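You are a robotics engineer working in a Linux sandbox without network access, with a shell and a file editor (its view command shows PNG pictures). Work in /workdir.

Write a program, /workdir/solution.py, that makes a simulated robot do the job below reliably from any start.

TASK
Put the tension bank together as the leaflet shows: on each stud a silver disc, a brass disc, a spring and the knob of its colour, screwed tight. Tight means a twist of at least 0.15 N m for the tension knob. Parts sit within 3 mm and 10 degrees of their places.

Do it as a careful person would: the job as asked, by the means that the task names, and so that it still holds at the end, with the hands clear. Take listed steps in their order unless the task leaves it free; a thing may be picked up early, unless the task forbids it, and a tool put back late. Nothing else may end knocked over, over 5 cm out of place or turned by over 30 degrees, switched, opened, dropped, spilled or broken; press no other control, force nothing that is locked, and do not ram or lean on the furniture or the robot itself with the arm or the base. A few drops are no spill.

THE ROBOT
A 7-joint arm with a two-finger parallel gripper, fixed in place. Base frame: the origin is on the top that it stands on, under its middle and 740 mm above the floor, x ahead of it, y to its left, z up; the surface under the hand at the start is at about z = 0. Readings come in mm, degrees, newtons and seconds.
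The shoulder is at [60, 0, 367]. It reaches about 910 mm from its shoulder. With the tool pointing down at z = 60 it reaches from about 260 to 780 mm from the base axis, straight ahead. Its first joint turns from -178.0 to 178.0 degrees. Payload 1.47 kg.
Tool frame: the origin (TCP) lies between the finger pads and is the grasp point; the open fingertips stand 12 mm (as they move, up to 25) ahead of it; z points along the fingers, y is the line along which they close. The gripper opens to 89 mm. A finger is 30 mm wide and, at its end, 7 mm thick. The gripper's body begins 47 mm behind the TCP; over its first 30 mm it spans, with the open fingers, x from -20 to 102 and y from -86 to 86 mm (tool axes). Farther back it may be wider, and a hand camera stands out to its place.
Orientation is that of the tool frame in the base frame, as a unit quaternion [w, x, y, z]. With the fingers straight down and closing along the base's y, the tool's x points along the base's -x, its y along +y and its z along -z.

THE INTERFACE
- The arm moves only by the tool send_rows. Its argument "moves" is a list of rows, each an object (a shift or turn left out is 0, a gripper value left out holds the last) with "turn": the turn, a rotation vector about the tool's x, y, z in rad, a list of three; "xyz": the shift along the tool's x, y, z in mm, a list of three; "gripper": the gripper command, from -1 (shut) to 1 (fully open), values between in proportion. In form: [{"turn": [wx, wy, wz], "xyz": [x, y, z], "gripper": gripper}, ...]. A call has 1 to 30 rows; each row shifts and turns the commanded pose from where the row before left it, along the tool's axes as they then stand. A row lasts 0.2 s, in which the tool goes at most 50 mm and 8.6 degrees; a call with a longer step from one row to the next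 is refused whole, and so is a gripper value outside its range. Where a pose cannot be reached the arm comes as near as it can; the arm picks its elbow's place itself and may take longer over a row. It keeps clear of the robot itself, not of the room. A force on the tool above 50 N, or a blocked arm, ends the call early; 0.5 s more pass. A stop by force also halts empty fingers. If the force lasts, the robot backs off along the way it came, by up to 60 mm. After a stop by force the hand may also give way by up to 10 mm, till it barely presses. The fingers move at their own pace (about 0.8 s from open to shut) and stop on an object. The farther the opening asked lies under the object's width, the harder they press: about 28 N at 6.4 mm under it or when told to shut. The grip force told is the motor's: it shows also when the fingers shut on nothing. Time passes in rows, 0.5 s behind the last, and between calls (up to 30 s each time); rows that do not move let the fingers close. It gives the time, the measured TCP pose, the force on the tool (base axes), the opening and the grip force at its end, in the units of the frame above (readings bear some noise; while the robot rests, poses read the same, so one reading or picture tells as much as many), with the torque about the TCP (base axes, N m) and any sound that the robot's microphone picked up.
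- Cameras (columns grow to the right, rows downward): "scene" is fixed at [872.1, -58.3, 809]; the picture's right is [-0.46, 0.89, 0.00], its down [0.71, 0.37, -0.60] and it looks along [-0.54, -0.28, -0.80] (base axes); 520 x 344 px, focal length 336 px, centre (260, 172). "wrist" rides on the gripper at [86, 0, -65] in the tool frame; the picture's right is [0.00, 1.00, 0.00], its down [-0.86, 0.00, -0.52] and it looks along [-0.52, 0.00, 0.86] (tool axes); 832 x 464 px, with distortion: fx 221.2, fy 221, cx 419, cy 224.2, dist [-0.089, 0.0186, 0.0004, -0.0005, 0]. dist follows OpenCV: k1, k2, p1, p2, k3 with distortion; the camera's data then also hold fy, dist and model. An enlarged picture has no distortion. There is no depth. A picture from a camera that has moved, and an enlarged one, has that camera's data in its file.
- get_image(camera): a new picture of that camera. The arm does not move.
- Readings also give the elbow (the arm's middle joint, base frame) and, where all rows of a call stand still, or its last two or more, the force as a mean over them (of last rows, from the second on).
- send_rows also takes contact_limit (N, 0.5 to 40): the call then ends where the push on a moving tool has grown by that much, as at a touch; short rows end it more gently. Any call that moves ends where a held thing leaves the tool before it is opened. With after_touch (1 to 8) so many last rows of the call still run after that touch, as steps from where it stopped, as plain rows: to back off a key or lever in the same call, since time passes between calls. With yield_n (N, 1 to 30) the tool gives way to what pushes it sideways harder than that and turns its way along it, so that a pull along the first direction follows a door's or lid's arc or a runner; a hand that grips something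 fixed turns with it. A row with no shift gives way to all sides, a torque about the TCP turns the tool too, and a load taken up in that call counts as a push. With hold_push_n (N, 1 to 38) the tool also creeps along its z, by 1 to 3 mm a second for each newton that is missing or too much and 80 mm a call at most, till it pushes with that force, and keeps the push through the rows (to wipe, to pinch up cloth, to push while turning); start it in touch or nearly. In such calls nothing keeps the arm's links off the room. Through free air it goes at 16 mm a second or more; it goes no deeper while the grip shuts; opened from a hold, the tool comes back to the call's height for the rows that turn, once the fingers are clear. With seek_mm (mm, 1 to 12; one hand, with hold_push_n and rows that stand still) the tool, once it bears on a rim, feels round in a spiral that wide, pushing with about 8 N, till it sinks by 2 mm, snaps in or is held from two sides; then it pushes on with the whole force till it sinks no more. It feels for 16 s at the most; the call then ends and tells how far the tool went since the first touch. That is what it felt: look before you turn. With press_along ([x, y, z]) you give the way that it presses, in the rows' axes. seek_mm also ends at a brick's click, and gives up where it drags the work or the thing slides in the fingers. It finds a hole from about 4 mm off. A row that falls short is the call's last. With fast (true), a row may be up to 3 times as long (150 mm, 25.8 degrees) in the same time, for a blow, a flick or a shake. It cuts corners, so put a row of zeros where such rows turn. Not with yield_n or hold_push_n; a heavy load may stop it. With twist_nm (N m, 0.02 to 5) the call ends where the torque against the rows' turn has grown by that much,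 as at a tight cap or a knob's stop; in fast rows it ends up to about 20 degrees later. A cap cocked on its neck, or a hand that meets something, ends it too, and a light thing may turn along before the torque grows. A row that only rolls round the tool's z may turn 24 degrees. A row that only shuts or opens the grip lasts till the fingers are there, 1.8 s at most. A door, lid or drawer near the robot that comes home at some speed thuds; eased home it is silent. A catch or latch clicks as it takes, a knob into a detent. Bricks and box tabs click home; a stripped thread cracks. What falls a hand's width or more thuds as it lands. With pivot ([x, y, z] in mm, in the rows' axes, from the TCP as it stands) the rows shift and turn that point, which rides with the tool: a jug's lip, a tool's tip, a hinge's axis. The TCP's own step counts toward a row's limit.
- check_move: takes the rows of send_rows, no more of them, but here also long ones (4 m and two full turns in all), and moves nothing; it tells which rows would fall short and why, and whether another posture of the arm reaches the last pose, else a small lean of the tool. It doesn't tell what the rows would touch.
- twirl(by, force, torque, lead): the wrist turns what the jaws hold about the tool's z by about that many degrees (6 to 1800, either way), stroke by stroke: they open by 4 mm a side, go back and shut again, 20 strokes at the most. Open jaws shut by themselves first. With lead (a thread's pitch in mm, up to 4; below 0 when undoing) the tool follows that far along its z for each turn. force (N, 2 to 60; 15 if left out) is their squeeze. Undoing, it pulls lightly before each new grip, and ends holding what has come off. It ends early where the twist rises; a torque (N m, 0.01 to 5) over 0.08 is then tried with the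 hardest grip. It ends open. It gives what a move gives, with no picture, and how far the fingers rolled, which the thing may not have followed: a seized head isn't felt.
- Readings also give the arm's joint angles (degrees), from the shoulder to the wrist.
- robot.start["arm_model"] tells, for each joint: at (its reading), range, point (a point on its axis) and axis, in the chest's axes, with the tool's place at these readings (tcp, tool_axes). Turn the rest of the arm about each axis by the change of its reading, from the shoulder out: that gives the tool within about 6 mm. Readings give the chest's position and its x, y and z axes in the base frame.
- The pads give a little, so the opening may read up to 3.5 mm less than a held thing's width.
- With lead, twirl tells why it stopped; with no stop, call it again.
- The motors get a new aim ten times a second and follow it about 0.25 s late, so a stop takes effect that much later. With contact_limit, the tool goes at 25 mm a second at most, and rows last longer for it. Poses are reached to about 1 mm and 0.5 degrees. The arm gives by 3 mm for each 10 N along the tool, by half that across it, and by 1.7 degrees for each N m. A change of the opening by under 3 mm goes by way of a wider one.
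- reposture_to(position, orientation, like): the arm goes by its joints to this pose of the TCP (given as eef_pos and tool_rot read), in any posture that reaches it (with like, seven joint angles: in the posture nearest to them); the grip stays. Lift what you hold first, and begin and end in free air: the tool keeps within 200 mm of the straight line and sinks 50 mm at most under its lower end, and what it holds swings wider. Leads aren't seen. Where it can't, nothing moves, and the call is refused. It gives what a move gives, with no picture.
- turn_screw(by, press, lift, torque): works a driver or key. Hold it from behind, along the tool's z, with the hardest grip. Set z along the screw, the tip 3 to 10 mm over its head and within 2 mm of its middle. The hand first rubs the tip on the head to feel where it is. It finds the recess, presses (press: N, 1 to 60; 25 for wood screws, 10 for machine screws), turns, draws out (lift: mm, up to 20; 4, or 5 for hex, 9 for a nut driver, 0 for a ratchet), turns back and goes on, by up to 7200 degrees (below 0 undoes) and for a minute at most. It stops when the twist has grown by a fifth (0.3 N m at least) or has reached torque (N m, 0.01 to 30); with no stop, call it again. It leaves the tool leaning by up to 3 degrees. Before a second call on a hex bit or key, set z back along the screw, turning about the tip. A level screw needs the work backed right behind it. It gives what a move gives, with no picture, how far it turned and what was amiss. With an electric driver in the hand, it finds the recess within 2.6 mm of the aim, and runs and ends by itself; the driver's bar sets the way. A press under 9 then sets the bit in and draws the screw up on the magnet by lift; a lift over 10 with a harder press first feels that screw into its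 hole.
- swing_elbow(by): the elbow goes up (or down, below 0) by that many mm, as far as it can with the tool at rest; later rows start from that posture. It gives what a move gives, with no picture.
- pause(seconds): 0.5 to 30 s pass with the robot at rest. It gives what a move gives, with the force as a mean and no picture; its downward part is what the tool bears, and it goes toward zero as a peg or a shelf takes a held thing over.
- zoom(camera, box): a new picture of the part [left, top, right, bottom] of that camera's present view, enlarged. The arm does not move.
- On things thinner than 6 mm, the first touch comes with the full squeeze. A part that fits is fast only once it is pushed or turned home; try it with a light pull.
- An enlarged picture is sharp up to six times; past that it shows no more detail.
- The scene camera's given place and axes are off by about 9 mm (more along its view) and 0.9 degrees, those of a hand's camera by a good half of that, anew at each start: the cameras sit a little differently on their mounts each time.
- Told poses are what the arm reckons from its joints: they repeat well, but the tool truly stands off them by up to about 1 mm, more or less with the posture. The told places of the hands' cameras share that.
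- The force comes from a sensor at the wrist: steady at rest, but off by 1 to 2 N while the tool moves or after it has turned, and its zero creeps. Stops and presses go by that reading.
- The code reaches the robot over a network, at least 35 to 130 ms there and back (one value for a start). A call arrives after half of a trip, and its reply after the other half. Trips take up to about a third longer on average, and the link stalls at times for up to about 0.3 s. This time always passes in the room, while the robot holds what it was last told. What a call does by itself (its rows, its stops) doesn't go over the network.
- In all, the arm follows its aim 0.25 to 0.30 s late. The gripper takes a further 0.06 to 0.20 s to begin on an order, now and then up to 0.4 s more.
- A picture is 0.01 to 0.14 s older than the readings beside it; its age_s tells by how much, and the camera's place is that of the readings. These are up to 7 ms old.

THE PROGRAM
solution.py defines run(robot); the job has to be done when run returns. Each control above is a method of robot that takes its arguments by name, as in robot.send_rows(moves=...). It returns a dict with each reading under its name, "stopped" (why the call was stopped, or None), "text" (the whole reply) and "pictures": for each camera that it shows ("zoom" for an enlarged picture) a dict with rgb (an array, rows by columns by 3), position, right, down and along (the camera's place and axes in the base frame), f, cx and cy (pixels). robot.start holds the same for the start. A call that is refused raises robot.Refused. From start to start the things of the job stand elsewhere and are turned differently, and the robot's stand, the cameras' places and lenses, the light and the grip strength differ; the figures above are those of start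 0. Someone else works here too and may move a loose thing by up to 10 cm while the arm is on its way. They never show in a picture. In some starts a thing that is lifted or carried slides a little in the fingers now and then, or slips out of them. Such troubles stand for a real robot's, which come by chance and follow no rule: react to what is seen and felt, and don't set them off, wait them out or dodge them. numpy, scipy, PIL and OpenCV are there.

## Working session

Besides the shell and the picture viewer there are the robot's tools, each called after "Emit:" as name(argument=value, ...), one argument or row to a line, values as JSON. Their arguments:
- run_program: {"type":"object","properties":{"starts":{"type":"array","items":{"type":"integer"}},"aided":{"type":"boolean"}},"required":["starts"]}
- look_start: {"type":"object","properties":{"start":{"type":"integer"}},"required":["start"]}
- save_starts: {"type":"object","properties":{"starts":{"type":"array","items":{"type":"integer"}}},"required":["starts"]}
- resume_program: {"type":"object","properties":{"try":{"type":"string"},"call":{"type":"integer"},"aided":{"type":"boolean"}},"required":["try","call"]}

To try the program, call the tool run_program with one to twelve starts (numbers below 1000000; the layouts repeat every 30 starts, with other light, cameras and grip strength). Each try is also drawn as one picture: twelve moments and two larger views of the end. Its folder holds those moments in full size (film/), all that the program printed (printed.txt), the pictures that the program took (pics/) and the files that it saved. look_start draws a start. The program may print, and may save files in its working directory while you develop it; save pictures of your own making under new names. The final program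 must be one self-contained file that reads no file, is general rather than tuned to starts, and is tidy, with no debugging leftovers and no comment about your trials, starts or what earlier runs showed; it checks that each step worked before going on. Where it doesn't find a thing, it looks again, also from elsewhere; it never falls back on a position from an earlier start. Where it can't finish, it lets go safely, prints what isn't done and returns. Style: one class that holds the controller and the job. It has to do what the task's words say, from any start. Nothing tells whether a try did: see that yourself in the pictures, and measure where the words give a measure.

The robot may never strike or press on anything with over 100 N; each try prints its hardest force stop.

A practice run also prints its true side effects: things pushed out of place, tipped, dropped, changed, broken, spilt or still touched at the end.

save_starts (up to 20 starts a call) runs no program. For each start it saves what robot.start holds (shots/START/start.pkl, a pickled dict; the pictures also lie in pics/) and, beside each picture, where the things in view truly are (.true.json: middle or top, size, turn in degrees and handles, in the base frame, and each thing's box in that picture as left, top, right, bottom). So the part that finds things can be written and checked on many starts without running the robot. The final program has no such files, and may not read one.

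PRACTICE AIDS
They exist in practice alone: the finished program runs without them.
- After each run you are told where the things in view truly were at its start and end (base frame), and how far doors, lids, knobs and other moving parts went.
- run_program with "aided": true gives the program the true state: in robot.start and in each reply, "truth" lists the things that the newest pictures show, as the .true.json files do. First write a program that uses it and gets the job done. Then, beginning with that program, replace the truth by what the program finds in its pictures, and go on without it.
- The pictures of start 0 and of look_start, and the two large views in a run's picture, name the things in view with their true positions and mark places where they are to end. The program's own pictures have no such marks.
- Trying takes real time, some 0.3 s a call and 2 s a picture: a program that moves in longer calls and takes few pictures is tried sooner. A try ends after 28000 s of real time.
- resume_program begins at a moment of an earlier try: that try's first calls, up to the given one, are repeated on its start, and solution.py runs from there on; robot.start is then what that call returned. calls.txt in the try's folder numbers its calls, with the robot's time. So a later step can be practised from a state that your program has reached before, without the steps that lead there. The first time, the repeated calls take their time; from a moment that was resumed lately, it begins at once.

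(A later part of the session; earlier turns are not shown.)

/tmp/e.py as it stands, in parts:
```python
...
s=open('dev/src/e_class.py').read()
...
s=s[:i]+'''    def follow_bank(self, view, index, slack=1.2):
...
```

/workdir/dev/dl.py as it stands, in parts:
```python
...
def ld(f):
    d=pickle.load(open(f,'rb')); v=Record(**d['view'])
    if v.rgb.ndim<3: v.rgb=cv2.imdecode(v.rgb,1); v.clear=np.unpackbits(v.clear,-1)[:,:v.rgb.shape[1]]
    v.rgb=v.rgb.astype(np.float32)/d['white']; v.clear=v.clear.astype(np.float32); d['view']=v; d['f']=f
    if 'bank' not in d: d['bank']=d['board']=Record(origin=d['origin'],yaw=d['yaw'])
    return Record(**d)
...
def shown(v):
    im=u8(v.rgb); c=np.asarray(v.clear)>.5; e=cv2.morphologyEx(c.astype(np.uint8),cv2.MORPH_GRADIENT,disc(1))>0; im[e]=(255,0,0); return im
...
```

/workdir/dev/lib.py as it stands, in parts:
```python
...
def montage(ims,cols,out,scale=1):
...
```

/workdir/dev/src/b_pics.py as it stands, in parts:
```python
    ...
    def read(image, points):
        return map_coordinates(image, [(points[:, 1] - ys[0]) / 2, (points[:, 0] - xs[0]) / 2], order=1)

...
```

Emit:
run_program(
  starts=[2,14,5,9,18,23,25,29,26,10,19,22],
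  aided=true,
)

```text
start 2: the program ran to its end; ended at 670 s after 485 calls; force stops 0; side effects: none; picture: runs/016_start2/film.png
truly, at the start (base frame, mm): lower tension disc middle [403.0, 191.0, 19.0], turned -45.0 degrees; upper tension disc middle [679.0, -85.0, 19.0], turned -45.0 degrees; cone spring middle [223.0, -42.0, 8.0], turned 153.0 degrees; lower tension disc middle [357.0, 237.0, 19.0], turned -45.0 degrees; upper tension disc middle [725.0, -131.0, 19.0], turned -45.0 degrees; cone spring middle [409.0, 284.0, 8.0], turned -95.0 degrees; lower tension disc middle [357.0, 145.0, 19.0], turned -45.0 degrees; upper tension disc middle [633.0, -131.0, 19.0], turned -45.0 degrees; cone spring middle [432.0, -117.0, 16.0], turned -17.0 degrees; lower tension disc middle [311.0, 191.0, 19.0], turned -45.0 degrees; upper tension disc middle [679.0, -177.0, 19.0], turned -45.0 degrees; cone spring middle [218.0, 160.0, 16.0], turned 103.0 degrees; tension knob middle [653.0, -287.0, 16.0], turned 59.0 degrees; tension knob middle [634.0, -29.0, 16.0], turned 119.0 degrees; tension knob middle [450.0, -238.0, 16.0], turned 140.0 degrees; tension knob middle [583.0, -327.0, 16.0], turned 25.0 degrees
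truly, at the end (base frame, mm): lower tension disc middle [504.0, -30.0, 31.0], turned -81.0 degrees; upper tension disc middle [412.0, 62.0, 36.0], turned -30.0 degrees; cone spring middle [551.0, -76.0, 46.0], turned 61.0 degrees; upper tension disc middle [458.0, 16.0, 36.0], turned -33.0 degrees; cone spring middle [459.0, 16.0, 46.0], turned -132.0 degrees; lower tension disc middle [550.0, -76.0, 31.0], turned -84.0 degrees; upper tension disc middle [504.0, -30.0, 36.0], turned -36.0 degrees; cone spring middle [413.0, 62.0, 46.0], turned 11.0 degrees; lower tension disc middle [412.0, 61.0, 31.0], turned -69.0 degrees; upper tension disc middle [550.0, -77.0, 36.0], turned -38.0 degrees; cone spring middle [505.0, -30.0, 46.0], turned 64.0 degrees; tension knob middle [412.0, 62.0, 68.0], turned 94.0 degrees; tension knob middle [458.0, 16.0, 68.0], turned 122.0 degrees; tension knob middle [504.0, -30.0, 68.0], turned 166.0 degrees; tension knob middle [550.0, -76.0, 68.0], turned 38.0 degrees; tension bank middle [481.0, -7.0, 38.0], turned -45.0 degrees
Setback: a move ended early (the held thing left the tool; the commanded pose is now the measured one)
The tension bank is assembled and tight.

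start 14: the program ran to its end; ended at 640 s after 510 calls; force stops 0; side effects: none; picture: runs/016_start14/film.png
truly, at the start (base frame, mm): lower tension disc middle [474.0, 120.0, 19.0], turned -45.0 degrees; upper tension disc middle [750.0, -156.0, 19.0], turned -45.0 degrees; cone spring middle [622.0, -43.0, 16.0], turned -102.0 degrees; lower tension disc middle [428.0, 166.0, 19.0], turned -45.0 degrees; upper tension disc middle [795.0, -202.0, 19.0], turned -45.0 degrees; cone spring middle [263.0, -48.0, 16.0], turned 44.0 degrees; lower tension disc middle [428.0, 74.0, 19.0], turned -45.0 degrees; upper tension disc middle [704.0, -202.0, 19.0], turned -45.0 degrees; cone spring middle [435.0, -255.0, 8.0], turned -80.0 degrees; lower tension disc middle [382.0, 120.0, 19.0], turned -45.0 degrees; upper tension disc middle [750.0, -247.0, 19.0], turned -45.0 degrees; cone spring middle [358.0, 48.0, 16.0], turned -43.0 degrees; tension knob middle [850.0, -171.0, 8.0], turned 137.0 degrees; tension knob middle [613.0, -435.0, 8.0], turned 175.0 degrees; tension knob middle [585.0, -240.0, 16.0], turned -88.0 degrees; tension knob middle [341.0, -103.0, 16.0], turned 91.0 degrees
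truly, at the end (base frame, mm): lower tension disc middle [575.0, -101.0, 31.0], turned -73.0 degrees; upper tension disc middle [483.0, -9.0, 36.0], turned -36.0 degrees; cone spring middle [484.0, -8.0, 46.0], turned -125.0 degrees; upper tension disc middle [528.0, -55.0, 36.0], turned -52.0 degrees; cone spring middle [528.0, -54.0, 46.0], turned 60.0 degrees; lower tension disc middle [621.0, -147.0, 31.0], turned -70.0 degrees; upper tension disc middle [574.0, -100.0, 36.0], turned -29.0 degrees; cone spring middle [622.0, -147.0, 46.0], turned -104.0 degrees; upper tension disc middle [621.0, -146.0, 36.0], turned -46.0 degrees; cone spring middle [576.0, -101.0, 46.0], turned -63.0 degrees; tension knob middle [483.0, -9.0, 68.0], turned 102.0 degrees; tension knob middle [529.0, -55.0, 68.0], turned 129.0 degrees; tension knob middle [575.0, -101.0, 68.0], turned -78.0 degrees; tension knob middle [621.0, -147.0, 68.0], turned 65.0 degrees; tension bank middle [552.0, -78.0, 38.0], turned -45.0 degrees; tension bank board middle [530.0, -99.0, 10.0], turned -45.0 degrees
The tension bank is assembled and tight.

start 5: the program ran to its end; ended at 631 s after 478 calls; force stops 0; side effects: none; picture: runs/016_start5/film.png
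truly, at the start (base frame, mm): lower tension disc middle [150.0, 420.0, 19.0], turned 0.0 degrees; upper tension disc middle [540.0, 420.0, 19.0], turned 0.0 degrees; cone spring middle [107.0, 270.0, 16.0], turned -54.0 degrees; lower tension disc middle [85.0, 420.0, 19.0], turned 0.0 degrees; upper tension disc middle [605.0, 420.0, 19.0], turned 0.0 degrees; cone spring middle [28.0, 444.0, 16.0], turned -8.0 degrees; lower tension disc middle [150.0, 355.0, 19.0], turned 0.0 degrees; upper tension disc middle [540.0, 355.0, 19.0], turned 0.0 degrees; cone spring middle [409.0, 136.0, 12.0], turned -61.0 degrees; lower tension disc middle [85.0, 355.0, 19.0], turned 0.0 degrees; upper tension disc middle [605.0, 355.0, 19.0], turned 0.0 degrees; cone spring middle [288.0, 449.0, 16.0], turned -17.0 degrees; tension knob middle [326.0, 205.0, 16.0], turned 138.0 degrees; tension knob middle [553.0, 274.0, 16.0], turned 135.0 degrees; tension knob middle [704.0, 225.0, 16.0], turned -49.0 degrees; tension knob middle [690.0, 461.0, 16.0], turned 140.0 degrees
truly, at the end (base frame, mm): lower tension disc middle [443.0, 334.0, 31.0], turned -30.0 degrees; upper tension disc middle [248.0, 335.0, 36.0], turned 17.0 degrees; cone spring middle [444.0, 335.0, 46.0], turned -93.0 degrees; upper tension disc middle [313.0, 335.0, 36.0], turned 12.0 degrees; cone spring middle [314.0, 335.0, 46.0], turned -60.0 degrees; lower tension disc middle [378.0, 334.0, 31.0], turned -28.0 degrees; upper tension disc middle [377.0, 335.0, 36.0], turned 7.0 degrees; cone spring middle [379.0, 335.0, 46.0], turned -108.0 degrees; lower tension disc middle [247.0, 335.0, 31.0], turned -22.0 degrees; upper tension disc middle [443.0, 335.0, 36.0], turned 6.0 degrees; cone spring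 middle [248.0, 335.0, 46.0], turned 9.0 degrees; tension knob middle [248.0, 335.0, 68.0], turned 165.0 degrees; tension knob middle [313.0, 335.0, 68.0], turned 159.0 degrees; tension knob middle [378.0, 335.0, 68.0], turned -23.0 degrees; tension knob middle [443.0, 335.0, 68.0], turned 149.0 degrees; tension bank middle [345.0, 335.0, 38.0], turned 0.0 degrees
Setback: what looked like a brass disc is a yellow knob
The tension bank is assembled and tight.

start 9: the program ran to its end; ended at 656 s after 512 calls; force stops 0; side effects: none; picture: runs/016_start9/film.png
truly, at the start (base frame, mm): lower tension disc middle [200.0, 420.0, 19.0], turned 0.0 degrees; upper tension disc middle [590.0, 420.0, 19.0], turned 0.0 degrees; cone spring middle [279.0, 243.0, 16.0], turned -82.0 degrees; lower tension disc middle [135.0, 420.0, 19.0], turned 0.0 degrees; upper tension disc middle [655.0, 420.0, 19.0], turned 0.0 degrees; cone spring middle [76.0, 474.0, 12.0], turned -162.0 degrees; lower tension disc middle [200.0, 355.0, 19.0], turned 0.0 degrees; upper tension disc middle [590.0, 355.0, 19.0], turned 0.0 degrees; cone spring middle [59.0, 301.0, 16.0], turned -169.0 degrees; lower tension disc middle [135.0, 355.0, 19.0], turned 0.0 degrees; upper tension disc middle [655.0, 355.0, 19.0], turned 0.0 degrees; cone spring middle [269.0, 126.0, 8.0], turned 79.0 degrees; tension knob middle [462.0, 157.0, 16.0], turned 119.0 degrees; tension knob middle [390.0, 248.0, 16.0], turned -151.0 degrees; tension knob middle [732.0, 451.0, 16.0], turned 97.0 degrees; tension knob middle [349.0, 173.0, 16.0], turned -50.0 degrees
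truly, at the end (base frame, mm): lower tension disc middle [493.0, 334.0, 31.0], turned -39.0 degrees; upper tension disc middle [297.0, 335.0, 36.0], turned 12.0 degrees; cone spring middle [298.0, 336.0, 46.0], turned -72.0 degrees; upper tension disc middle [362.0, 335.0, 36.0], turned 10.0 degrees; cone spring middle [492.0, 336.0, 46.0], turned 149.0 degrees; lower tension disc middle [428.0, 335.0, 31.0], turned -30.0 degrees; upper tension disc middle [428.0, 335.0, 36.0], turned 6.0 degrees; lower tension disc middle [297.0, 335.0, 31.0], turned -18.0 degrees; upper tension disc middle [493.0, 334.0, 36.0], turned 6.0 degrees; cone spring middle [429.0, 336.0, 46.0], turned 21.0 degrees; tension knob middle [298.0, 335.0, 68.0], turned 160.0 degrees; tension knob middle [428.0, 335.0, 68.0], turned 106.0 degrees; tension knob middle [493.0, 335.0, 68.0], turned -39.0 degrees; tension bank middle [395.0, 335.0, 38.0], turned 0.0 degrees; tension bank board middle [395.0, 305.0, 10.0], turned 0.0 degrees; tension bank leaflet middle [430.0, 585.0, 133.0], turned -1.0 degrees
The tension bank is assembled and tight.

start 18: the program ran to its end; ended at 557 s after 439 calls; force stops 0; side effects: none; picture: runs/016_start18/film.png
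truly, at the start (base frame, mm): lower tension disc middle [686.0, 92.0, 19.0], turned -135.0 degrees; upper tension disc middle [410.0, -184.0, 19.0], turned -135.0 degrees; cone spring middle [660.0, 36.0, 16.0], turned -45.0 degrees; lower tension disc middle [732.0, 138.0, 19.0], turned -135.0 degrees; upper tension disc middle [364.0, -230.0, 19.0], turned -135.0 degrees; cone spring middle [850.0, 79.0, 8.0], turned -109.0 degrees; lower tension disc middle [640.0, 138.0, 19.0], turned -135.0 degrees; upper tension disc middle [364.0, -138.0, 19.0], turned -135.0 degrees; cone spring middle [365.0, 98.0, 16.0], turned 90.0 degrees; lower tension disc middle [686.0, 184.0, 19.0], turned -135.0 degrees; upper tension disc middle [318.0, -184.0, 19.0], turned -135.0 degrees; cone spring middle [418.0, 227.0, 12.0], turned -37.0 degrees; tension knob middle [413.0, 69.0, 16.0], turned -51.0 degrees; tension knob middle [433.0, 177.0, 16.0], turned 111.0 degrees; tension knob middle [329.0, -313.0, 16.0], turned 23.0 degrees; tension knob middle [532.0, -89.0, 16.0], turned 95.0 degrees
truly, at the end (base frame, mm): lower tension disc middle [465.0, -9.0, 31.0], turned 173.0 degrees; upper tension disc middle [465.0, -9.0, 36.0], turned -161.0 degrees; cone spring middle [466.0, -9.0, 46.0], turned -50.0 degrees; lower tension disc middle [557.0, 83.0, 31.0], turned -91.0 degrees; upper tension disc middle [511.0, 37.0, 36.0], turned -142.0 degrees; cone spring middle [556.0, 83.0, 46.0], turned -59.0 degrees; lower tension disc middle [419.0, -54.0, 31.0], turned 163.0 degrees; upper tension disc middle [419.0, -55.0, 36.0], turned -161.0 degrees; cone spring middle [419.0, -55.0, 46.0], turned 61.0 degrees; lower tension disc middle [511.0, 36.0, 31.0], turned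 168.0 degrees; upper tension disc middle [557.0, 82.0, 36.0], turned -49.0 degrees; cone spring middle [512.0, 37.0, 46.0], turned 23.0 degrees; tension knob middle [557.0, 83.0, 68.0], turned -50.0 degrees; tension knob middle [511.0, 37.0, 68.0], turned 90.0 degrees; tension knob middle [465.0, -9.0, 68.0], turned 73.0 degrees; tension knob middle [419.0, -55.0, 68.0], turned 97.0 degrees
The tension bank is assembled and tight.

start 23: the program ran to its end; ended at 656 s after 516 calls; force stops 0; side effects: none; picture: runs/016_start23/film.png
truly, at the start (base frame, mm): lower tension disc middle [438.0, 156.0, 19.0], turned -45.0 degrees; upper tension disc middle [714.0, -120.0, 19.0], turned -45.0 degrees; cone spring middle [191.0, -8.0, 8.0], turned 133.0 degrees; lower tension disc middle [392.0, 202.0, 19.0], turned -45.0 degrees; upper tension disc middle [760.0, -166.0, 19.0], turned -45.0 degrees; cone spring middle [249.0, -59.0, 12.0], turned -158.0 degrees; lower tension disc middle [392.0, 110.0, 19.0], turned -45.0 degrees; upper tension disc middle [668.0, -166.0, 19.0], turned -45.0 degrees; cone spring middle [513.0, 105.0, 16.0], turned 64.0 degrees; lower tension disc middle [346.0, 156.0, 19.0], turned -45.0 degrees; upper tension disc middle [714.0, -212.0, 19.0], turned -45.0 degrees; cone spring middle [433.0, 250.0, 8.0], turned 154.0 degrees; tension knob middle [564.0, 40.0, 16.0], turned -55.0 degrees; tension knob middle [319.0, -88.0, 16.0], turned -98.0 degrees; tension knob middle [631.0, -44.0, 16.0], turned 83.0 degrees; tension knob middle [730.0, -337.0, 16.0], turned -69.0 degrees
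truly, at the end (base frame, mm): lower tension disc middle [539.0, -65.0, 31.0], turned -78.0 degrees; upper tension disc middle [447.0, 26.0, 36.0], turned -32.0 degrees; cone spring middle [541.0, -65.0, 46.0], turned 103.0 degrees; upper tension disc middle [493.0, -20.0, 36.0], turned -35.0 degrees; cone spring middle [586.0, -111.0, 46.0], turned 146.0 degrees; lower tension disc middle [585.0, -111.0, 31.0], turned -76.0 degrees; upper tension disc middle [539.0, -65.0, 36.0], turned -37.0 degrees; cone spring middle [447.0, 27.0, 46.0], turned 60.0 degrees; upper tension disc middle [585.0, -111.0, 36.0], turned -39.0 degrees; cone spring middle [494.0, -19.0, 46.0], turned 112.0 degrees; tension knob middle [447.0, 26.0, 68.0], turned -51.0 degrees; tension knob middle [493.0, -19.0, 68.0], turned -79.0 degrees; tension knob middle [539.0, -65.0, 68.0], turned 79.0 degrees; tension knob middle [585.0, -111.0, 68.0], turned -56.0 degrees; tension bank middle [516.0, -42.0, 38.0], turned -45.0 degrees; tension bank board middle [495.0, -64.0, 10.0], turned -45.0 degrees
The tension bank is assembled and tight.

start 25: the program ran to its end; ended at 541 s after 428 calls; force stops 0; side effects: none; picture: runs/016_start25/film.png
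truly, at the start (base frame, mm): lower tension disc middle [200.0, 420.0, 19.0], turned 0.0 degrees; upper tension disc middle [590.0, 420.0, 19.0], turned 0.0 degrees; cone spring middle [265.0, 193.0, 16.0], turned 100.0 degrees; lower tension disc middle [135.0, 420.0, 19.0], turned 0.0 degrees; upper tension disc middle [655.0, 420.0, 19.0], turned 0.0 degrees; cone spring middle [36.0, 357.0, 16.0], turned -88.0 degrees; lower tension disc middle [200.0, 355.0, 19.0], turned 0.0 degrees; upper tension disc middle [590.0, 355.0, 19.0], turned 0.0 degrees; cone spring middle [392.0, 148.0, 16.0], turned -136.0 degrees; lower tension disc middle [135.0, 355.0, 19.0], turned 0.0 degrees; upper tension disc middle [655.0, 355.0, 19.0], turned 0.0 degrees; cone spring middle [77.0, 268.0, 16.0], turned -7.0 degrees; tension knob middle [718.0, 304.0, 16.0], turned 122.0 degrees; tension knob middle [321.0, 230.0, 16.0], turned 8.0 degrees; tension knob middle [593.0, 135.0, 11.0], turned 111.0 degrees; tension knob middle [490.0, 208.0, 16.0], turned 81.0 degrees
truly, at the end (base frame, mm): lower tension disc middle [298.0, 334.0, 31.0], turned -18.0 degrees; upper tension disc middle [297.0, 335.0, 36.0], turned 13.0 degrees; cone spring middle [428.0, 335.0, 46.0], turned 130.0 degrees; lower tension disc middle [362.0, 335.0, 31.0], turned -30.0 degrees; upper tension disc middle [363.0, 335.0, 36.0], turned 11.0 degrees; cone spring middle [364.0, 336.0, 46.0], turned -136.0 degrees; lower tension disc middle [493.0, 335.0, 31.0], turned -33.0 degrees; upper tension disc middle [492.0, 334.0, 36.0], turned 3.0 degrees; cone spring middle [298.0, 336.0, 46.0], turned -103.0 degrees; lower tension disc middle [428.0, 335.0, 31.0], turned -31.0 degrees; upper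 tension disc middle [428.0, 334.0, 36.0], turned 11.0 degrees; cone spring middle [493.0, 336.0, 46.0], turned -56.0 degrees; tension knob middle [298.0, 335.0, 68.0], turned 153.0 degrees; tension knob middle [363.0, 335.0, 68.0], turned 32.0 degrees; tension knob middle [428.0, 335.0, 68.0], turned 65.0 degrees; tension knob middle [493.0, 335.0, 68.0], turned 91.0 degrees
The tension bank is assembled and tight.

start 29: the program ran to its end; ended at 557 s after 447 calls; force stops 0; side effects: none; picture: runs/016_start29/film.png
truly, at the start (base frame, mm): lower tension disc middle [200.0, 420.0, 19.0], turned 0.0 degrees; upper tension disc middle [590.0, 420.0, 19.0], turned 0.0 degrees; cone spring middle [62.0, 300.0, 16.0], turned -30.0 degrees; lower tension disc middle [135.0, 420.0, 19.0], turned 0.0 degrees; upper tension disc middle [655.0, 420.0, 19.0], turned 0.0 degrees; cone spring middle [266.0, 263.0, 16.0], turned -148.0 degrees; lower tension disc middle [200.0, 355.0, 19.0], turned 0.0 degrees; upper tension disc middle [590.0, 355.0, 19.0], turned 0.0 degrees; cone spring middle [167.0, 309.0, 16.0], turned -31.0 degrees; lower tension disc middle [135.0, 355.0, 19.0], turned 0.0 degrees; upper tension disc middle [655.0, 355.0, 19.0], turned 0.0 degrees; cone spring middle [255.0, 170.0, 16.0], turned -176.0 degrees; tension knob middle [351.0, 176.0, 16.0], turned -165.0 degrees; tension knob middle [567.0, 170.0, 16.0], turned 105.0 degrees; tension knob middle [707.0, 487.0, 14.0], turned -176.0 degrees; tension knob middle [751.0, 233.0, 16.0], turned 19.0 degrees
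truly, at the end (base frame, mm): upper tension disc middle [298.0, 335.0, 36.0], turned 5.0 degrees; cone spring middle [494.0, 335.0, 46.0], turned -74.0 degrees; upper tension disc middle [362.0, 335.0, 36.0], turned 11.0 degrees; cone spring middle [364.0, 336.0, 46.0], turned -156.0 degrees; lower tension disc middle [492.0, 334.0, 31.0], turned -35.0 degrees; upper tension disc middle [428.0, 334.0, 36.0], turned 7.0 degrees; cone spring middle [299.0, 336.0, 46.0], turned -59.0 degrees; upper tension disc middle [493.0, 335.0, 36.0], turned 4.0 degrees; cone spring middle [428.0, 336.0, 46.0], turned -169.0 degrees; tension knob middle [298.0, 335.0, 68.0], turned -142.0 degrees; tension knob middle [363.0, 335.0, 68.0], turned 136.0 degrees; tension knob middle [707.0, 487.0, 14.0], turned -176.0 degrees; tension knob middle [751.0, 233.0, 16.0], turned 19.0 degrees; tension bank middle [395.0, 335.0, 38.0], turned 0.0 degrees; tension bank leaflet middle [391.0, 591.0, 133.0], turned -1.0 degrees; tension bank board middle [395.0, 305.0, 10.0], turned 0.0 degrees
Setback: found no way to take a red knob
Setback: found no way to take a red knob
Setback: found no way to take a red knob
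Setback: found no way to take a red knob
Setback: found no way to take a red knob
Setback: found no way to take a red knob
Setback: found no way to take a red knob
Setback: found no way to take a red knob
Setback: found no way to take a red knob
Setback: found no way to take a red knob
ABORTED

start 26: the program ran to its end; ended at 514 s after 406 calls; force stops 0; side effects: none; picture: runs/016_start26/film.png
truly, at the start (base frame, mm): lower tension disc middle [420.0, 550.0, 19.0], turned -90.0 degrees; upper tension disc middle [420.0, 160.0, 19.0], turned -90.0 degrees; cone spring middle [146.0, 250.0, 16.0], turned 38.0 degrees; lower tension disc middle [420.0, 615.0, 19.0], turned -90.0 degrees; upper tension disc middle [420.0, 95.0, 19.0], turned -90.0 degrees; cone spring middle [256.0, 292.0, 16.0], turned 134.0 degrees; lower tension disc middle [355.0, 550.0, 19.0], turned -90.0 degrees; upper tension disc middle [355.0, 160.0, 19.0], turned -90.0 degrees; cone spring middle [154.0, 393.0, 16.0], turned 29.0 degrees; lower tension disc middle [355.0, 615.0, 19.0], turned -90.0 degrees; upper tension disc middle [355.0, 95.0, 19.0], turned -90.0 degrees; cone spring middle [207.0, 337.0, 16.0], turned 151.0 degrees; tension knob middle [577.0, 109.0, 8.0], turned 72.0 degrees; tension knob middle [261.0, 445.0, 16.0], turned -72.0 degrees; tension knob middle [351.0, 18.0, 16.0], turned -102.0 degrees; tension knob middle [445.0, 218.0, 16.0], turned 164.0 degrees
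truly, at the end (base frame, mm): lower tension disc middle [335.0, 322.0, 31.0], turned -140.0 degrees; upper tension disc middle [335.0, 387.0, 36.0], turned -13.0 degrees; cone spring middle [335.0, 388.0, 46.0], turned 33.0 degrees; lower tension disc middle [334.0, 453.0, 31.0], turned -61.0 degrees; upper tension disc middle [335.0, 322.0, 36.0], turned -101.0 degrees; cone spring middle [336.0, 258.0, 46.0], turned 155.0 degrees; lower tension disc middle [335.0, 257.0, 31.0], turned -155.0 degrees; upper tension disc middle [335.0, 257.0, 36.0], turned -120.0 degrees; cone spring middle [335.0, 453.0, 46.0], turned 10.0 degrees; lower tension disc middle [335.0, 388.0, 31.0], turned -57.0 degrees; upper tension disc middle [335.0, 452.0, 36.0], turned -15.0 degrees; cone spring middle [335.0, 324.0, 46.0], turned 116.0 degrees; tension knob middle [335.0, 453.0, 68.0], turned 119.0 degrees; tension knob middle [335.0, 388.0, 68.0], turned -40.0 degrees; tension knob middle [335.0, 323.0, 68.0], turned -26.0 degrees; tension knob middle [335.0, 258.0, 68.0], turned 176.0 degrees
The tension bank is assembled and tight.

start 10: the program ran to its end; ended at 227 s after 178 calls; force stops 0; side effects: none; picture: runs/016_start10/film.png
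truly, at the start (base frame, mm): lower tension disc middle [686.0, 92.0, 19.0], turned -135.0 degrees; upper tension disc middle [410.0, -184.0, 19.0], turned -135.0 degrees; cone spring middle [460.0, 146.0, 16.0], turned 19.0 degrees; lower tension disc middle [732.0, 138.0, 19.0], turned -135.0 degrees; upper tension disc middle [364.0, -230.0, 19.0], turned -135.0 degrees; cone spring middle [263.0, 113.0, 8.0], turned -88.0 degrees; lower tension disc middle [640.0, 138.0, 19.0], turned -135.0 degrees; upper tension disc middle [364.0, -138.0, 19.0], turned -135.0 degrees; cone spring middle [398.0, 151.0, 16.0], turned -167.0 degrees; lower tension disc middle [686.0, 184.0, 19.0], turned -135.0 degrees; upper tension disc middle [318.0, -184.0, 19.0], turned -135.0 degrees; cone spring middle [502.0, 324.0, 8.0], turned 46.0 degrees; tension knob middle [436.0, -375.0, 8.0], turned -1.0 degrees; tension knob middle [198.0, -171.0, 16.0], turned 38.0 degrees; tension knob middle [453.0, 84.0, 16.0], turned 167.0 degrees; tension knob middle [287.0, -45.0, 16.0], turned -79.0 degrees
truly, at the end (base frame, mm): lower tension disc middle [603.0, 46.0, 11.0], turned -104.0 degrees; upper tension disc middle [410.0, -184.0, 19.0], turned -135.0 degrees; cone spring middle [460.0, 146.0, 16.0], turned 19.0 degrees; lower tension disc middle [557.0, 83.0, 31.0], turned -108.0 degrees; upper tension disc middle [364.0, -230.0, 19.0], turned -135.0 degrees; cone spring middle [263.0, 113.0, 8.0], turned -88.0 degrees; lower tension disc middle [465.0, -9.0, 31.0], turned 166.0 degrees; upper tension disc middle [364.0, -138.0, 19.0], turned -135.0 degrees; cone spring middle [398.0, 151.0, 16.0], turned -167.0 degrees; lower tension disc middle [511.0, 37.0, 31.0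], turned 169.0 degrees; upper tension disc middle [318.0, -184.0, 19.0], turned -135.0 degrees; cone spring middle [502.0, 324.0, 8.0], turned 46.0 degrees; tension knob middle [198.0, -171.0, 16.0], turned 38.0 degrees; tension knob middle [453.0, 84.0, 16.0], turned 167.0 degrees; tension knob middle [287.0, -45.0, 16.0], turned -79.0 degrees; tension bank middle [488.0, 14.0, 38.0], turned -135.0 degrees
Setback: a move ended early (the held thing left the tool; the commanded pose is now the measured one)
Setback: found no way to take a silver disc
Setback: found no way to take a silver disc
Setback: found no way to take a silver disc
Setback: found no way to take a silver disc
Setback: found no way to take a silver disc
Setback: found no way to take a silver disc
Setback: found no way to take a silver disc
Setback: found no way to take a silver disc
Setback: found no way to take a silver disc
ABORTED

start 19: the program ran to its end; ended at 599 s after 479 calls; force stops 0; side effects: none; picture: runs/016_start19/film.png
truly, at the start (base frame, mm): lower tension disc middle [200.0, 420.0, 19.0], turned 0.0 degrees; upper tension disc middle [590.0, 420.0, 19.0], turned 0.0 degrees; cone spring middle [510.0, 225.0, 16.0], turned -43.0 degrees; upper tension disc middle [655.0, 420.0, 19.0], turned 0.0 degrees; cone spring middle [290.0, 156.0, 16.0], turned -124.0 degrees; lower tension disc middle [200.0, 355.0, 19.0], turned 0.0 degrees; upper tension disc middle [590.0, 355.0, 19.0], turned 0.0 degrees; lower tension disc middle [135.0, 355.0, 19.0], turned 0.0 degrees; upper tension disc middle [655.0, 355.0, 19.0], turned 0.0 degrees; cone spring middle [260.0, 233.0, 16.0], turned -81.0 degrees; tension knob middle [369.0, 258.0, 16.0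], turned -19.0 degrees; tension knob middle [355.0, 180.0, 16.0], turned -137.0 degrees; tension knob middle [692.0, 127.0, 8.0], turned 2.0 degrees; tension knob middle [689.0, 536.0, 8.0], turned 0.0 degrees; tension bank middle [395.0, 335.0, 38.0], turned 0.0 degrees; tension bank board middle [395.0, 305.0, 10.0], turned 0.0 degrees
truly, at the end (base frame, mm): upper tension disc middle [298.0, 335.0, 36.0], turned 11.0 degrees; upper tension disc middle [362.0, 334.0, 36.0], turned 10.0 degrees; cone spring middle [493.0, 336.0, 46.0], turned -120.0 degrees; lower tension disc middle [493.0, 335.0, 31.0], turned -35.0 degrees; upper tension disc middle [428.0, 335.0, 36.0], turned 4.0 degrees; upper tension disc middle [493.0, 334.0, 36.0], turned 6.0 degrees; tension knob middle [298.0, 335.0, 68.0], turned -4.0 degrees; tension knob middle [363.0, 335.0, 68.0], turned -118.0 degrees; tension knob middle [428.0, 335.0, 68.0], turned -40.0 degrees; tension knob middle [689.0, 536.0, 8.0], turned 0.0 degrees; tension bank leaflet middle [394.0, 584.0, 133.0], turned -1.0 degrees; tension bank middle [395.0, 335.0, 38.0], turned 0.0 degrees; tension bank board middle [395.0, 305.0, 10.0], turned 0.0 degrees
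Setback: found no way to take a blue knob
Setback: found no way to take a blue knob
Setback: found no way to take a blue knob
Setback: found no way to take a blue knob
Setback: found no way to take a blue knob
Setback: found no way to take a blue knob
Setback: found no way to take a blue knob
Setback: found no way to take a blue knob
Setback: found no way to take a blue knob
Setback: found no way to take a blue knob
ABORTED

start 22: the program ran to its end; ended at 637 s after 531 calls; force stops 0; side effects: none; picture: runs/016_start22/film.png
truly, at the start (base frame, mm): lower tension disc middle [403.0, 191.0, 19.0], turned -45.0 degrees; upper tension disc middle [679.0, -85.0, 19.0], turned -45.0 degrees; cone spring middle [591.0, 49.0, 16.0], turned 158.0 degrees; lower tension disc middle [357.0, 237.0, 19.0], turned -45.0 degrees; upper tension disc middle [725.0, -131.0, 19.0], turned -45.0 degrees; cone spring middle [359.0, -92.0, 16.0], turned -96.0 degrees; lower tension disc middle [357.0, 145.0, 19.0], turned -45.0 degrees; upper tension disc middle [633.0, -131.0, 19.0], turned -45.0 degrees; cone spring middle [261.0, 233.0, 16.0], turned -43.0 degrees; lower tension disc middle [311.0, 191.0, 19.0], turned -45.0 degrees; upper tension disc middle [679.0, -177.0, 19.0], turned -45.0 degrees; cone spring middle [190.0, -10.0, 8.0], turned 44.0 degrees; tension knob middle [791.0, -178.0, 16.0], turned 133.0 degrees; tension knob middle [617.0, -176.0, 16.0], turned 136.0 degrees; tension knob middle [629.0, -318.0, 16.0], turned 78.0 degrees; tension knob middle [482.0, -301.0, 8.0], turned -14.0 degrees
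truly, at the end (base frame, mm): lower tension disc middle [504.0, -30.0, 31.0], turned -80.0 degrees; upper tension disc middle [458.0, 16.0, 36.0], turned -44.0 degrees; cone spring middle [459.0, 16.0, 46.0], turned 158.0 degrees; lower tension disc middle [458.0, 16.0, 31.0], turned -79.0 degrees; upper tension disc middle [412.0, 62.0, 36.0], turned -27.0 degrees; cone spring middle [413.0, 62.0, 46.0], turned -58.0 degrees; lower tension disc middle [550.0, -76.0, 31.0], turned -78.0 degrees; upper tension disc middle [550.0, -76.0, 36.0], turned -42.0 degrees; cone spring middle [551.0, -75.0, 46.0], turned -122.0 degrees; lower tension disc middle [412.0, 62.0, 31.0], turned -68.0 degrees; upper tension disc middle [503.0, -30.0, 36.0], turned -30.0 degrees; cone spring middle [505.0, -30.0, 46.0], turned 18.0 degrees; tension knob middle [412.0, 62.0, 68.0], turned 156.0 degrees; tension knob middle [458.0, 16.0, 68.0], turned 160.0 degrees; tension knob middle [504.0, -30.0, 68.0], turned 101.0 degrees; tension knob middle [550.0, -76.0, 68.0], turned -51.0 degrees
Setback: a finger touched something on the way down to a brass disc
Setback: a finger touched something on the way down to a brass disc
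Setback: a finger touched something on the way down to a brass disc
The tension bank is assembled and tight.
```

```bash
cd /workdir; for s in 29 10 19; do echo == $s; grep -n -B12 -m1 'found no way to take' runs/016_start$s/log.txt | cut -c1-260; grep -E '^(BANK|LEAF)' runs/016_start$s/log.txt; done; echo == 22; grep -n -B14 -A14 -m1 'finger touched' runs/016_start22/log.txt | cut -c1-260
```

```text
== 29
476-  #394 send_rows t513 r6.9 [362.0 334.4 89.9] q [48 22 -0 137 0 16 0] w28.1 F [0.1 -0.4 0.1] 
477-HOLE green 1 [0.00 0.00]
478-  #395 send_rows t514 r6.4 [361.8 334.3 88.6] q [48 22 -0 137 0 16 0] w28.1 F [-0.5 -0.1 -0.1] 
479-  #396 send_rows t515 r4.1 [361.9 334.3 88.6] q [48 22 0 137 -0 16 -0] w42.0 F [0.0 0.0 0.1] 
480-  #397 send_rows t516 r1.4 [362.2 334.3 132.6] q [48 14 0 137 -0 23 -0] w42.0 F [0.0 0.6 0.1] 
481- pic 71 foot_on_stud [362 334 132 48 5]
482-SITS green 5.5 views 1 [0.59 0.61]
483-MOUNT red 2
484-  #399 reposture_to t519 r3.9 [644.1 440.8 119.4] q [37 57 0 70 -0 38 0] w42.0 F [0.0 0.3 0.3] 
485-  #401 send_rows t520 r1.1 [644.4 440.0 102.3] q [37 59 0 70 -0 36 0] w42.0 F [0.1 0.1 0.4] 
486- pic 72 examine [644 440 101 37 15]
487-A red [706.6 486.6 14.0] ax[-0.07 1.00 -0.03] s0.66 TRUE tension knob d[0.4 0.4 -0.0] tilt 90
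488:SETBACK <run_path>.Setback: found no way to take a red knob
BANK [395.4 335.5 0.0] -0.04 [89.0 -0.2 -66.6] grip
LEAF [-6.1 161.9 0.0] [-0.9 28.5 428.0]
== 10
164-  #130 send_rows t184 r1.5 [464.8 -9.0 80.7] q [2 18 -4 145 -11 13 56] w31.7 F [0.1 0.1 0.0] 
165-HOLE silver 1 [0.00 0.00]
166-  #131 send_rows t187 r3.0 [465.0 -8.6 55.6] q [3 24 -4 144 -12 9 57] w31.7 F [-0.1 0.0 -0.4] 
167-  #132 send_rows t188 r1.3 [465.0 -8.6 55.6] q [3 24 -4 144 -12 9 57] w45.5 F [0.0 -0.2 -0.1] 
168-  #133 send_rows t189 r0.8 [464.8 -8.5 124.8] q [2 10 -2 146 -9 21 54] w45.5 F [-0.3 -0.1 -0.4] 
169- pic 30 foot_on_stud [465 -9 124 -46 5]
170-SITS silver 0.5 views 1 [0.39 0.39]
171-MOUNT silver 3
172-  #135 reposture_to t192 r1.0 [549.9 44.0 120.4] q [5 22 0 129 -0 24 0] w45.5 F [0.1 0.0 -0.3] 
173-  #137 send_rows t193 r0.5 [548.5 44.0 111.1] q [5 23 0 129 -0 23 1] w45.5 F [0.1 0.1 -0.1] 
174- pic 31 examine [549 44 112 5 5]
175-A silver [603.4 45.6 10.5] ax[0.00 0.00 1.00] s0.65 TRUE lower tension disc d[-0.4 0.4 0.5] tilt 0
176:SETBACK <run_path>.Setback: found no way to take a silver disc
BANK [488.5 13.5 0.0] -135.01 [81.3 3.2 -65.7] grip
LEAF [-15.6 149.6 0.0] [-0.4 29.0 428.0]
== 19
531-  #454 send_rows t564 r2.4 [427.2 335.5 99.1] q [43 28 -0 122 0 31 -0] w27.6 F [-1.1 -0.4 1.0] 
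532-  #455 send_rows t566 r4.2 [426.8 335.0 89.9] q [43 29 -0 122 0 29 -0] w27.6 F [0.1 0.2 0.7] 
533-HOLE red 1 [0.00 0.00]
534-  #456 send_rows t567 r4.5 [427.0 335.6 88.7] q [43 29 -0 122 0 29 -0] w27.6 F [-0.9 -0.7 -0.2] 
535-  #457 send_rows t568 r2.9 [427.1 335.7 88.8] q [43 29 -0 122 0 29 -0] w41.5 F [-0.1 0.2 0.0] 
536-  #458 send_rows t569 r1.8 [426.7 335.4 133.9] q [43 23 -0 122 0 35 -0] w41.5 F [-0.2 0.0 -0.6] 
537- pic 75 foot_on_stud [427 336 133 43 -0]
538-SITS red 5.9 views 1 [0.66 0.69]
539-MOUNT blue 3
540-  #460 reposture_to t571 r1.9 [615.4 496.9 135.9] q [45 60 -3 62 -2 44 20] w41.5 F [-0.3 0.3 -0.3] 
541- pic 76 examine [615 497 136 25 15]
542-A blue [687.1 536.3 8.0] ax[0.00 0.00 1.00] s0.71 TRUE tension knob d[1.9 -0.3 0.0] tilt 0
543:SETBACK <run_path>.Setback: found no way to take a blue knob
BANK [394.5 336.0 0.0] 0.10 [93.1 -4.7 -75.1] grip
LEAF [-1.9 153.9 0.0] [-0.7 29.0 428.0]
== 22
277- pic 43 foot_on_stud [503 -29 127 -4 5]
278-SITS brass -0.4 views 1 [0.58 0.56]
279-MOUNT brass 3
280-  #231 reposture_to t291 r0.9 [572.8 -124.4 119.2] q [-13 27 -0 120 0 28 -1] w45.6 F [0.1 -0.4 -0.3] 
281- pic 44 examine [573 -124 119 -13 5]
282-A brass [632.7 -131.2 18.5] ax[0.00 0.00 1.00] s0.62 TRUE upper tension disc d[0.3 0.2 0.5] tilt 0
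283-  #233 send_rows t295 r1.8 [572.2 -123.8 120.1] q [-13 27 -0 120 0 28 -1] w41.5 F [-0.1 0.0 -0.2] 
284-  #234 reposture_to t296 r0.7 [631.2 -130.1 119.8] q [-12 35 -0 105 0 34 -0] w41.5 F [-0.2 0.1 -0.3] 
285-  #236 send_rows t297 r0.8 [631.3 -131.9 75.4] q [-13 41 -0 104 0 30 -0] w41.5 F [0.2 -0.1 -0.4] 
286-GRASP brass [632.7 -131.2 18.5] ax[0.00 0.00 1.00] s0.62 [631.2 -130.8 37.0 -12.9 4.8] 42 True TRUE upper tension disc d[0.3 0.2 0.5] tilt 0
287- pic 45 pick [631 -131 75 -13 5]
288-GRASP brass [632.8 -130.9 18.5] ax[0.00 0.00 1.00] s0.62 [631.3 -130.6 37.0 -12.9 4.8] 42 False TRUE upper tension disc d[0.2 -0.1 0.5] tilt 0
289-  #239 send_rows t299 r0.8 [631.6 -130.5 61.2] q [-12 43 -0 104 0 28 -0] w41.5 F [-0.1 -0.2 -0.2] 
290-  #240 send_rows t303 r4.5 [633.0 -129.6 39.6] q [-12 46 -0 103 0 26 0] w41.5 F [0.1 -0.1 0.7] stopped in row 11: the force on the tool changed by as much as was asked
291:SETBACK <run_path>.Setback: a finger touched something on the way down to a brass disc
292-  #241 send_rows t304 r2.3 [632.9 -129.6 120.2] q [-12 36 -1 105 0 34 -0] w41.5 F [0.3 -0.1 0.1] 
293-MOUNT brass 3
294-  #242 reposture_to t305 r0.8 [571.6 -124.2 120.4] q [-13 27 -1 121 0 28 -1] w41.5 F [0.1 -0.2 0.1] 
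295-  #244 send_rows t306 r0.7 [571.9 -123.7 116.5] q [-13 27 -0 120 1 28 -2] w41.5 F [0.0 0.0 -0.2] 
296- pic 46 examine [572 -124 117 -13 5]
297-A brass [632.6 -130.9 18.5] ax[0.00 0.00 1.00] s0.62 TRUE upper tension disc d[0.4 -0.1 0.5] tilt 0
298-  #246 send_rows t310 r1.9 [571.7 -123.8 119.8] q [-13 27 -0 120 1 28 -2] w41.5 F [0.2 0.1 -0.2] 
299-  #247 reposture_to t311 r0.6 [631.2 -131.0 120.4] q [-13 35 -0 105 1 35 -1] w41.5 F [-0.3 -0.1 0.1] 
300-  #249 send_rows t312 r0.8 [631.2 -130.5 74.3] q [-12 41 -1 105 0 29 -0] w41.5 F [0.0 -0.1 -0.1] 
301-GRASP brass [632.6 -130.9 18.5] ax[0.00 0.00 1.00] s0.62 [631.1 -130.6 37.0 -12.9 5.0] 42 True TRUE upper tension disc d[0.4 -0.1 0.5] tilt 0
302- pic 47 pick [631 -131 75 -13 5]
303-GRASP brass [632.9 -131.1 18.5] ax[0.00 0.00 1.00] s0.62 [631.4 -130.7 37.0 -12.9 5.0] 42 False TRUE upper tension disc d[0.1 0.1 0.5] tilt 0
304-  #252 send_rows t315 r0.6 [631.9 -130.5 61.3] q [-12 43 -1 104 1 28 -0] w41.5 F [0.0 0.1 0.2] 
305-  #253 send_rows t317 r3.6 [630.6 -130.8 40.1] q [-12 46 -1 104 1 26 0] w41.5 F [-0.1 0.1 0.3] stopped in row 10: the force on the tool changed by as much as was asked
```

```bash
cd /workdir; export OMP_NUM_THREADS=1 OPENBLAS_NUM_THREADS=1; cat > /tmp/a.py <<'E'
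exec(open('dev/dl.py').read())
ims=[]
for f in ['016_start29/v072','016_start10/v031','016_start19/v076','016_start22/v045','016_start22/v044','016_start19/v009']:
    d=ld('runs/%s.pkl'%f); ims.append(shown(d.view)); print(f,[(p.kind,p.centre.round()) for p in d.parts])
montage(ims,2,'dev/m.png',0.9)
E
python3 /tmp/a.py; grep -A16 'pic 47 pick' runs/016_start22/log.txt | cut -c1-200|tail -3;  grep -E '^(GRASP|SETB)' runs/016_start22/log.txt | sed -n 14,30p | cut -c1-200
```

```text
016_start29/v072 [('blue', array([745., 235.,  19.])), ('red', array([706., 487.,  14.]))]
016_start10/v031 [('spring', array([503., 323.,   8.])), ('brass', array([ 364., -138.,   18.])), ('brass', array([ 365., -228.,   18.])), ('brass', array([ 411., -183.,   18.])), ('brass', array([ 321., -181.,   22.])), ('red', array([453.,  85.,  16.])), ('blue', array([287., -45.,  16.])), ('spring', array([264., 113.,   8.])), ('spring', array([400., 146.,  18.])), ('spring', array([460., 146.,  16.])), ('yellow', array([ 435., -375.,    8.])), ('green', array([ 198., -171.,   16.])), ('silver', array([603.,  45.,  11.]))]
016_start19/v076 [('blue', array([687., 537.,   8.]))]
016_start22/v045 [('spring', array([591.,  50.,  16.])), ('spring', array([191.,  -9.,   8.])), ('spring', array([359., -90.,  16.])), ('spring', array([261., 233.,  16.])), ('brass', array([ 633., -131.,   18.])), ('green', array([ 618., -176.,   16.])), ('red', array([ 629., -318.,   16.])), ('blue', array([ 482., -300.,    8.])), ('yellow', array([ 791., -178.,   16.]))]
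016_start22/v044 [('spring', array([591.,  50.,  16.])), ('spring', array([191.,  -9.,   8.])), ('spring', array([359., -90.,  16.])), ('spring', array([261., 233.,  16.])), ('brass', array([ 633., -130.,   18.])), ('green', array([ 618., -176.,   16.])), ('red', array([ 629., -318.,   16.])), ('blue', array([ 482., -300.,    8.])), ('yellow', array([ 791., -178.,   16.]))]
016_start19/v009 []
GRASP brass [632.6 -131.2 18.5] ax[0.00 0.00 1.00] s0.62 [631.1 -130.9 37.0 -12.9 5.0] 42 True TRUE upper tension disc d[0.4 0.2 0.5] tilt 0
 pic 49 pick [631 -131 75 -13 5]
GRASP brass [632.8 -130.9 18.5] ax[0.00 0.00 1.00] s0.62 [631.3 -130.5 37.0 -12.9 5.0] 42 False TRUE upper tension disc d[0.2 -0.1 0.5] tilt 0
GRASP brass [678.5 -176.7 18.5] ax[0.00 0.00 1.00] s0.62 [677.0 -176.2 37.0 -16.0 5.0] 50 False TRUE upper tension disc d[0.5 -0.3 0.5] tilt 0
GRASP brass [632.7 -131.2 18.5] ax[0.00 0.00 1.00] s0.62 [631.2 -130.8 37.0 -12.9 4.8] 42 True TRUE upper tension disc d[0.3 0.2 0.5] tilt 0
GRASP brass [632.8 -130.9 18.5] ax[0.00 0.00 1.00] s0.62 [631.3 -130.6 37.0 -12.9 4.8] 42 False TRUE upper tension disc d[0.2 -0.1 0.5] tilt 0
SETBACK <run_path>.Setback: a finger touched something on the way down to a brass disc
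GRASP brass [632.6 -130.9 18.5] ax[0.00 0.00 1.00] s0.62 [631.1 -130.6 37.0 -12.9 5.0] 42 True TRUE upper tension disc d[0.4 -0.1 0.5] tilt 0
GRASP brass [632.9 -131.1 18.5] ax[0.00 0.00 1.00] s0.62 [631.4 -130.7 37.0 -12.9 5.0] 42 False TRUE upper tension disc d[0.1 0.1 0.5] tilt 0
SETBACK <run_path>.Setback: a finger touched something on the way down to a brass disc
GRASP brass [632.6 -131.2 18.5] ax[0.00 0.00 1.00] s0.62 [631.1 -130.9 37.0 -12.9 5.0] 42 True TRUE upper tension disc d[0.4 0.2 0.5] tilt 0
GRASP brass [632.8 -130.9 18.5] ax[0.00 0.00 1.00] s0.62 [631.3 -130.5 37.0 -12.9 5.0] 42 False TRUE upper tension disc d[0.2 -0.1 0.5] tilt 0
SETBACK <run_path>.Setback: a finger touched something on the way down to a brass disc
GRASP brass [632.7 -131.1 18.5] ax[0.00 0.00 1.00] s0.62 [631.2 -130.7 37.0 -12.9 5.0] 42 True TRUE upper tension disc d[0.3 0.1 0.5] tilt 0
GRASP brass [632.7 -130.8 18.5] ax[0.00 0.00 1.00] s0.62 [631.2 -130.5 37.0 -12.9 5.0] 42 False TRUE upper tension disc d[0.3 -0.2 0.5] tilt 0
GRASP spring [359.1 -92.7 16.0] ax[0.00 0.00 1.00] s0.69 [357.5 -91.7 35.9 -31.8 5.0] 40 True TRUE cone spring d[-0.1 0.7 0.0] tilt 0
GRASP spring [359.2 -92.1 16.0] ax[0.00 0.00 1.00] s0.69 [357.7 -91.2 35.9 -31.8 5.0] 40 False TRUE cone spring d[-0.2 0.1 0.0] tilt 0
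GRASP spring [590.7 48.9 16.0] ax[0.00 0.00 1.00] s0.66 [584.0 48.3 35.4 5.3 5.0] 40 True TRUE cone spring d[0.3 1.1 0.0] tilt 0
GRASP spring [591.1 49.1 16.0] ax[0.00 0.00 1.00] s0.66 [591.1 49.1 34.5 -9.7 0.0] 40 True TRUE cone spring d[-0.1 0.9 -0.0] tilt 0
GRASP spring [591.3 49.3 16.0] ax[0.00 0.00 1.00] s0.66 [591.3 49.3 34.5 -9.7 0.0] 40 False TRUE cone spring d[-0.3 0.7 0.0] tilt 0
```

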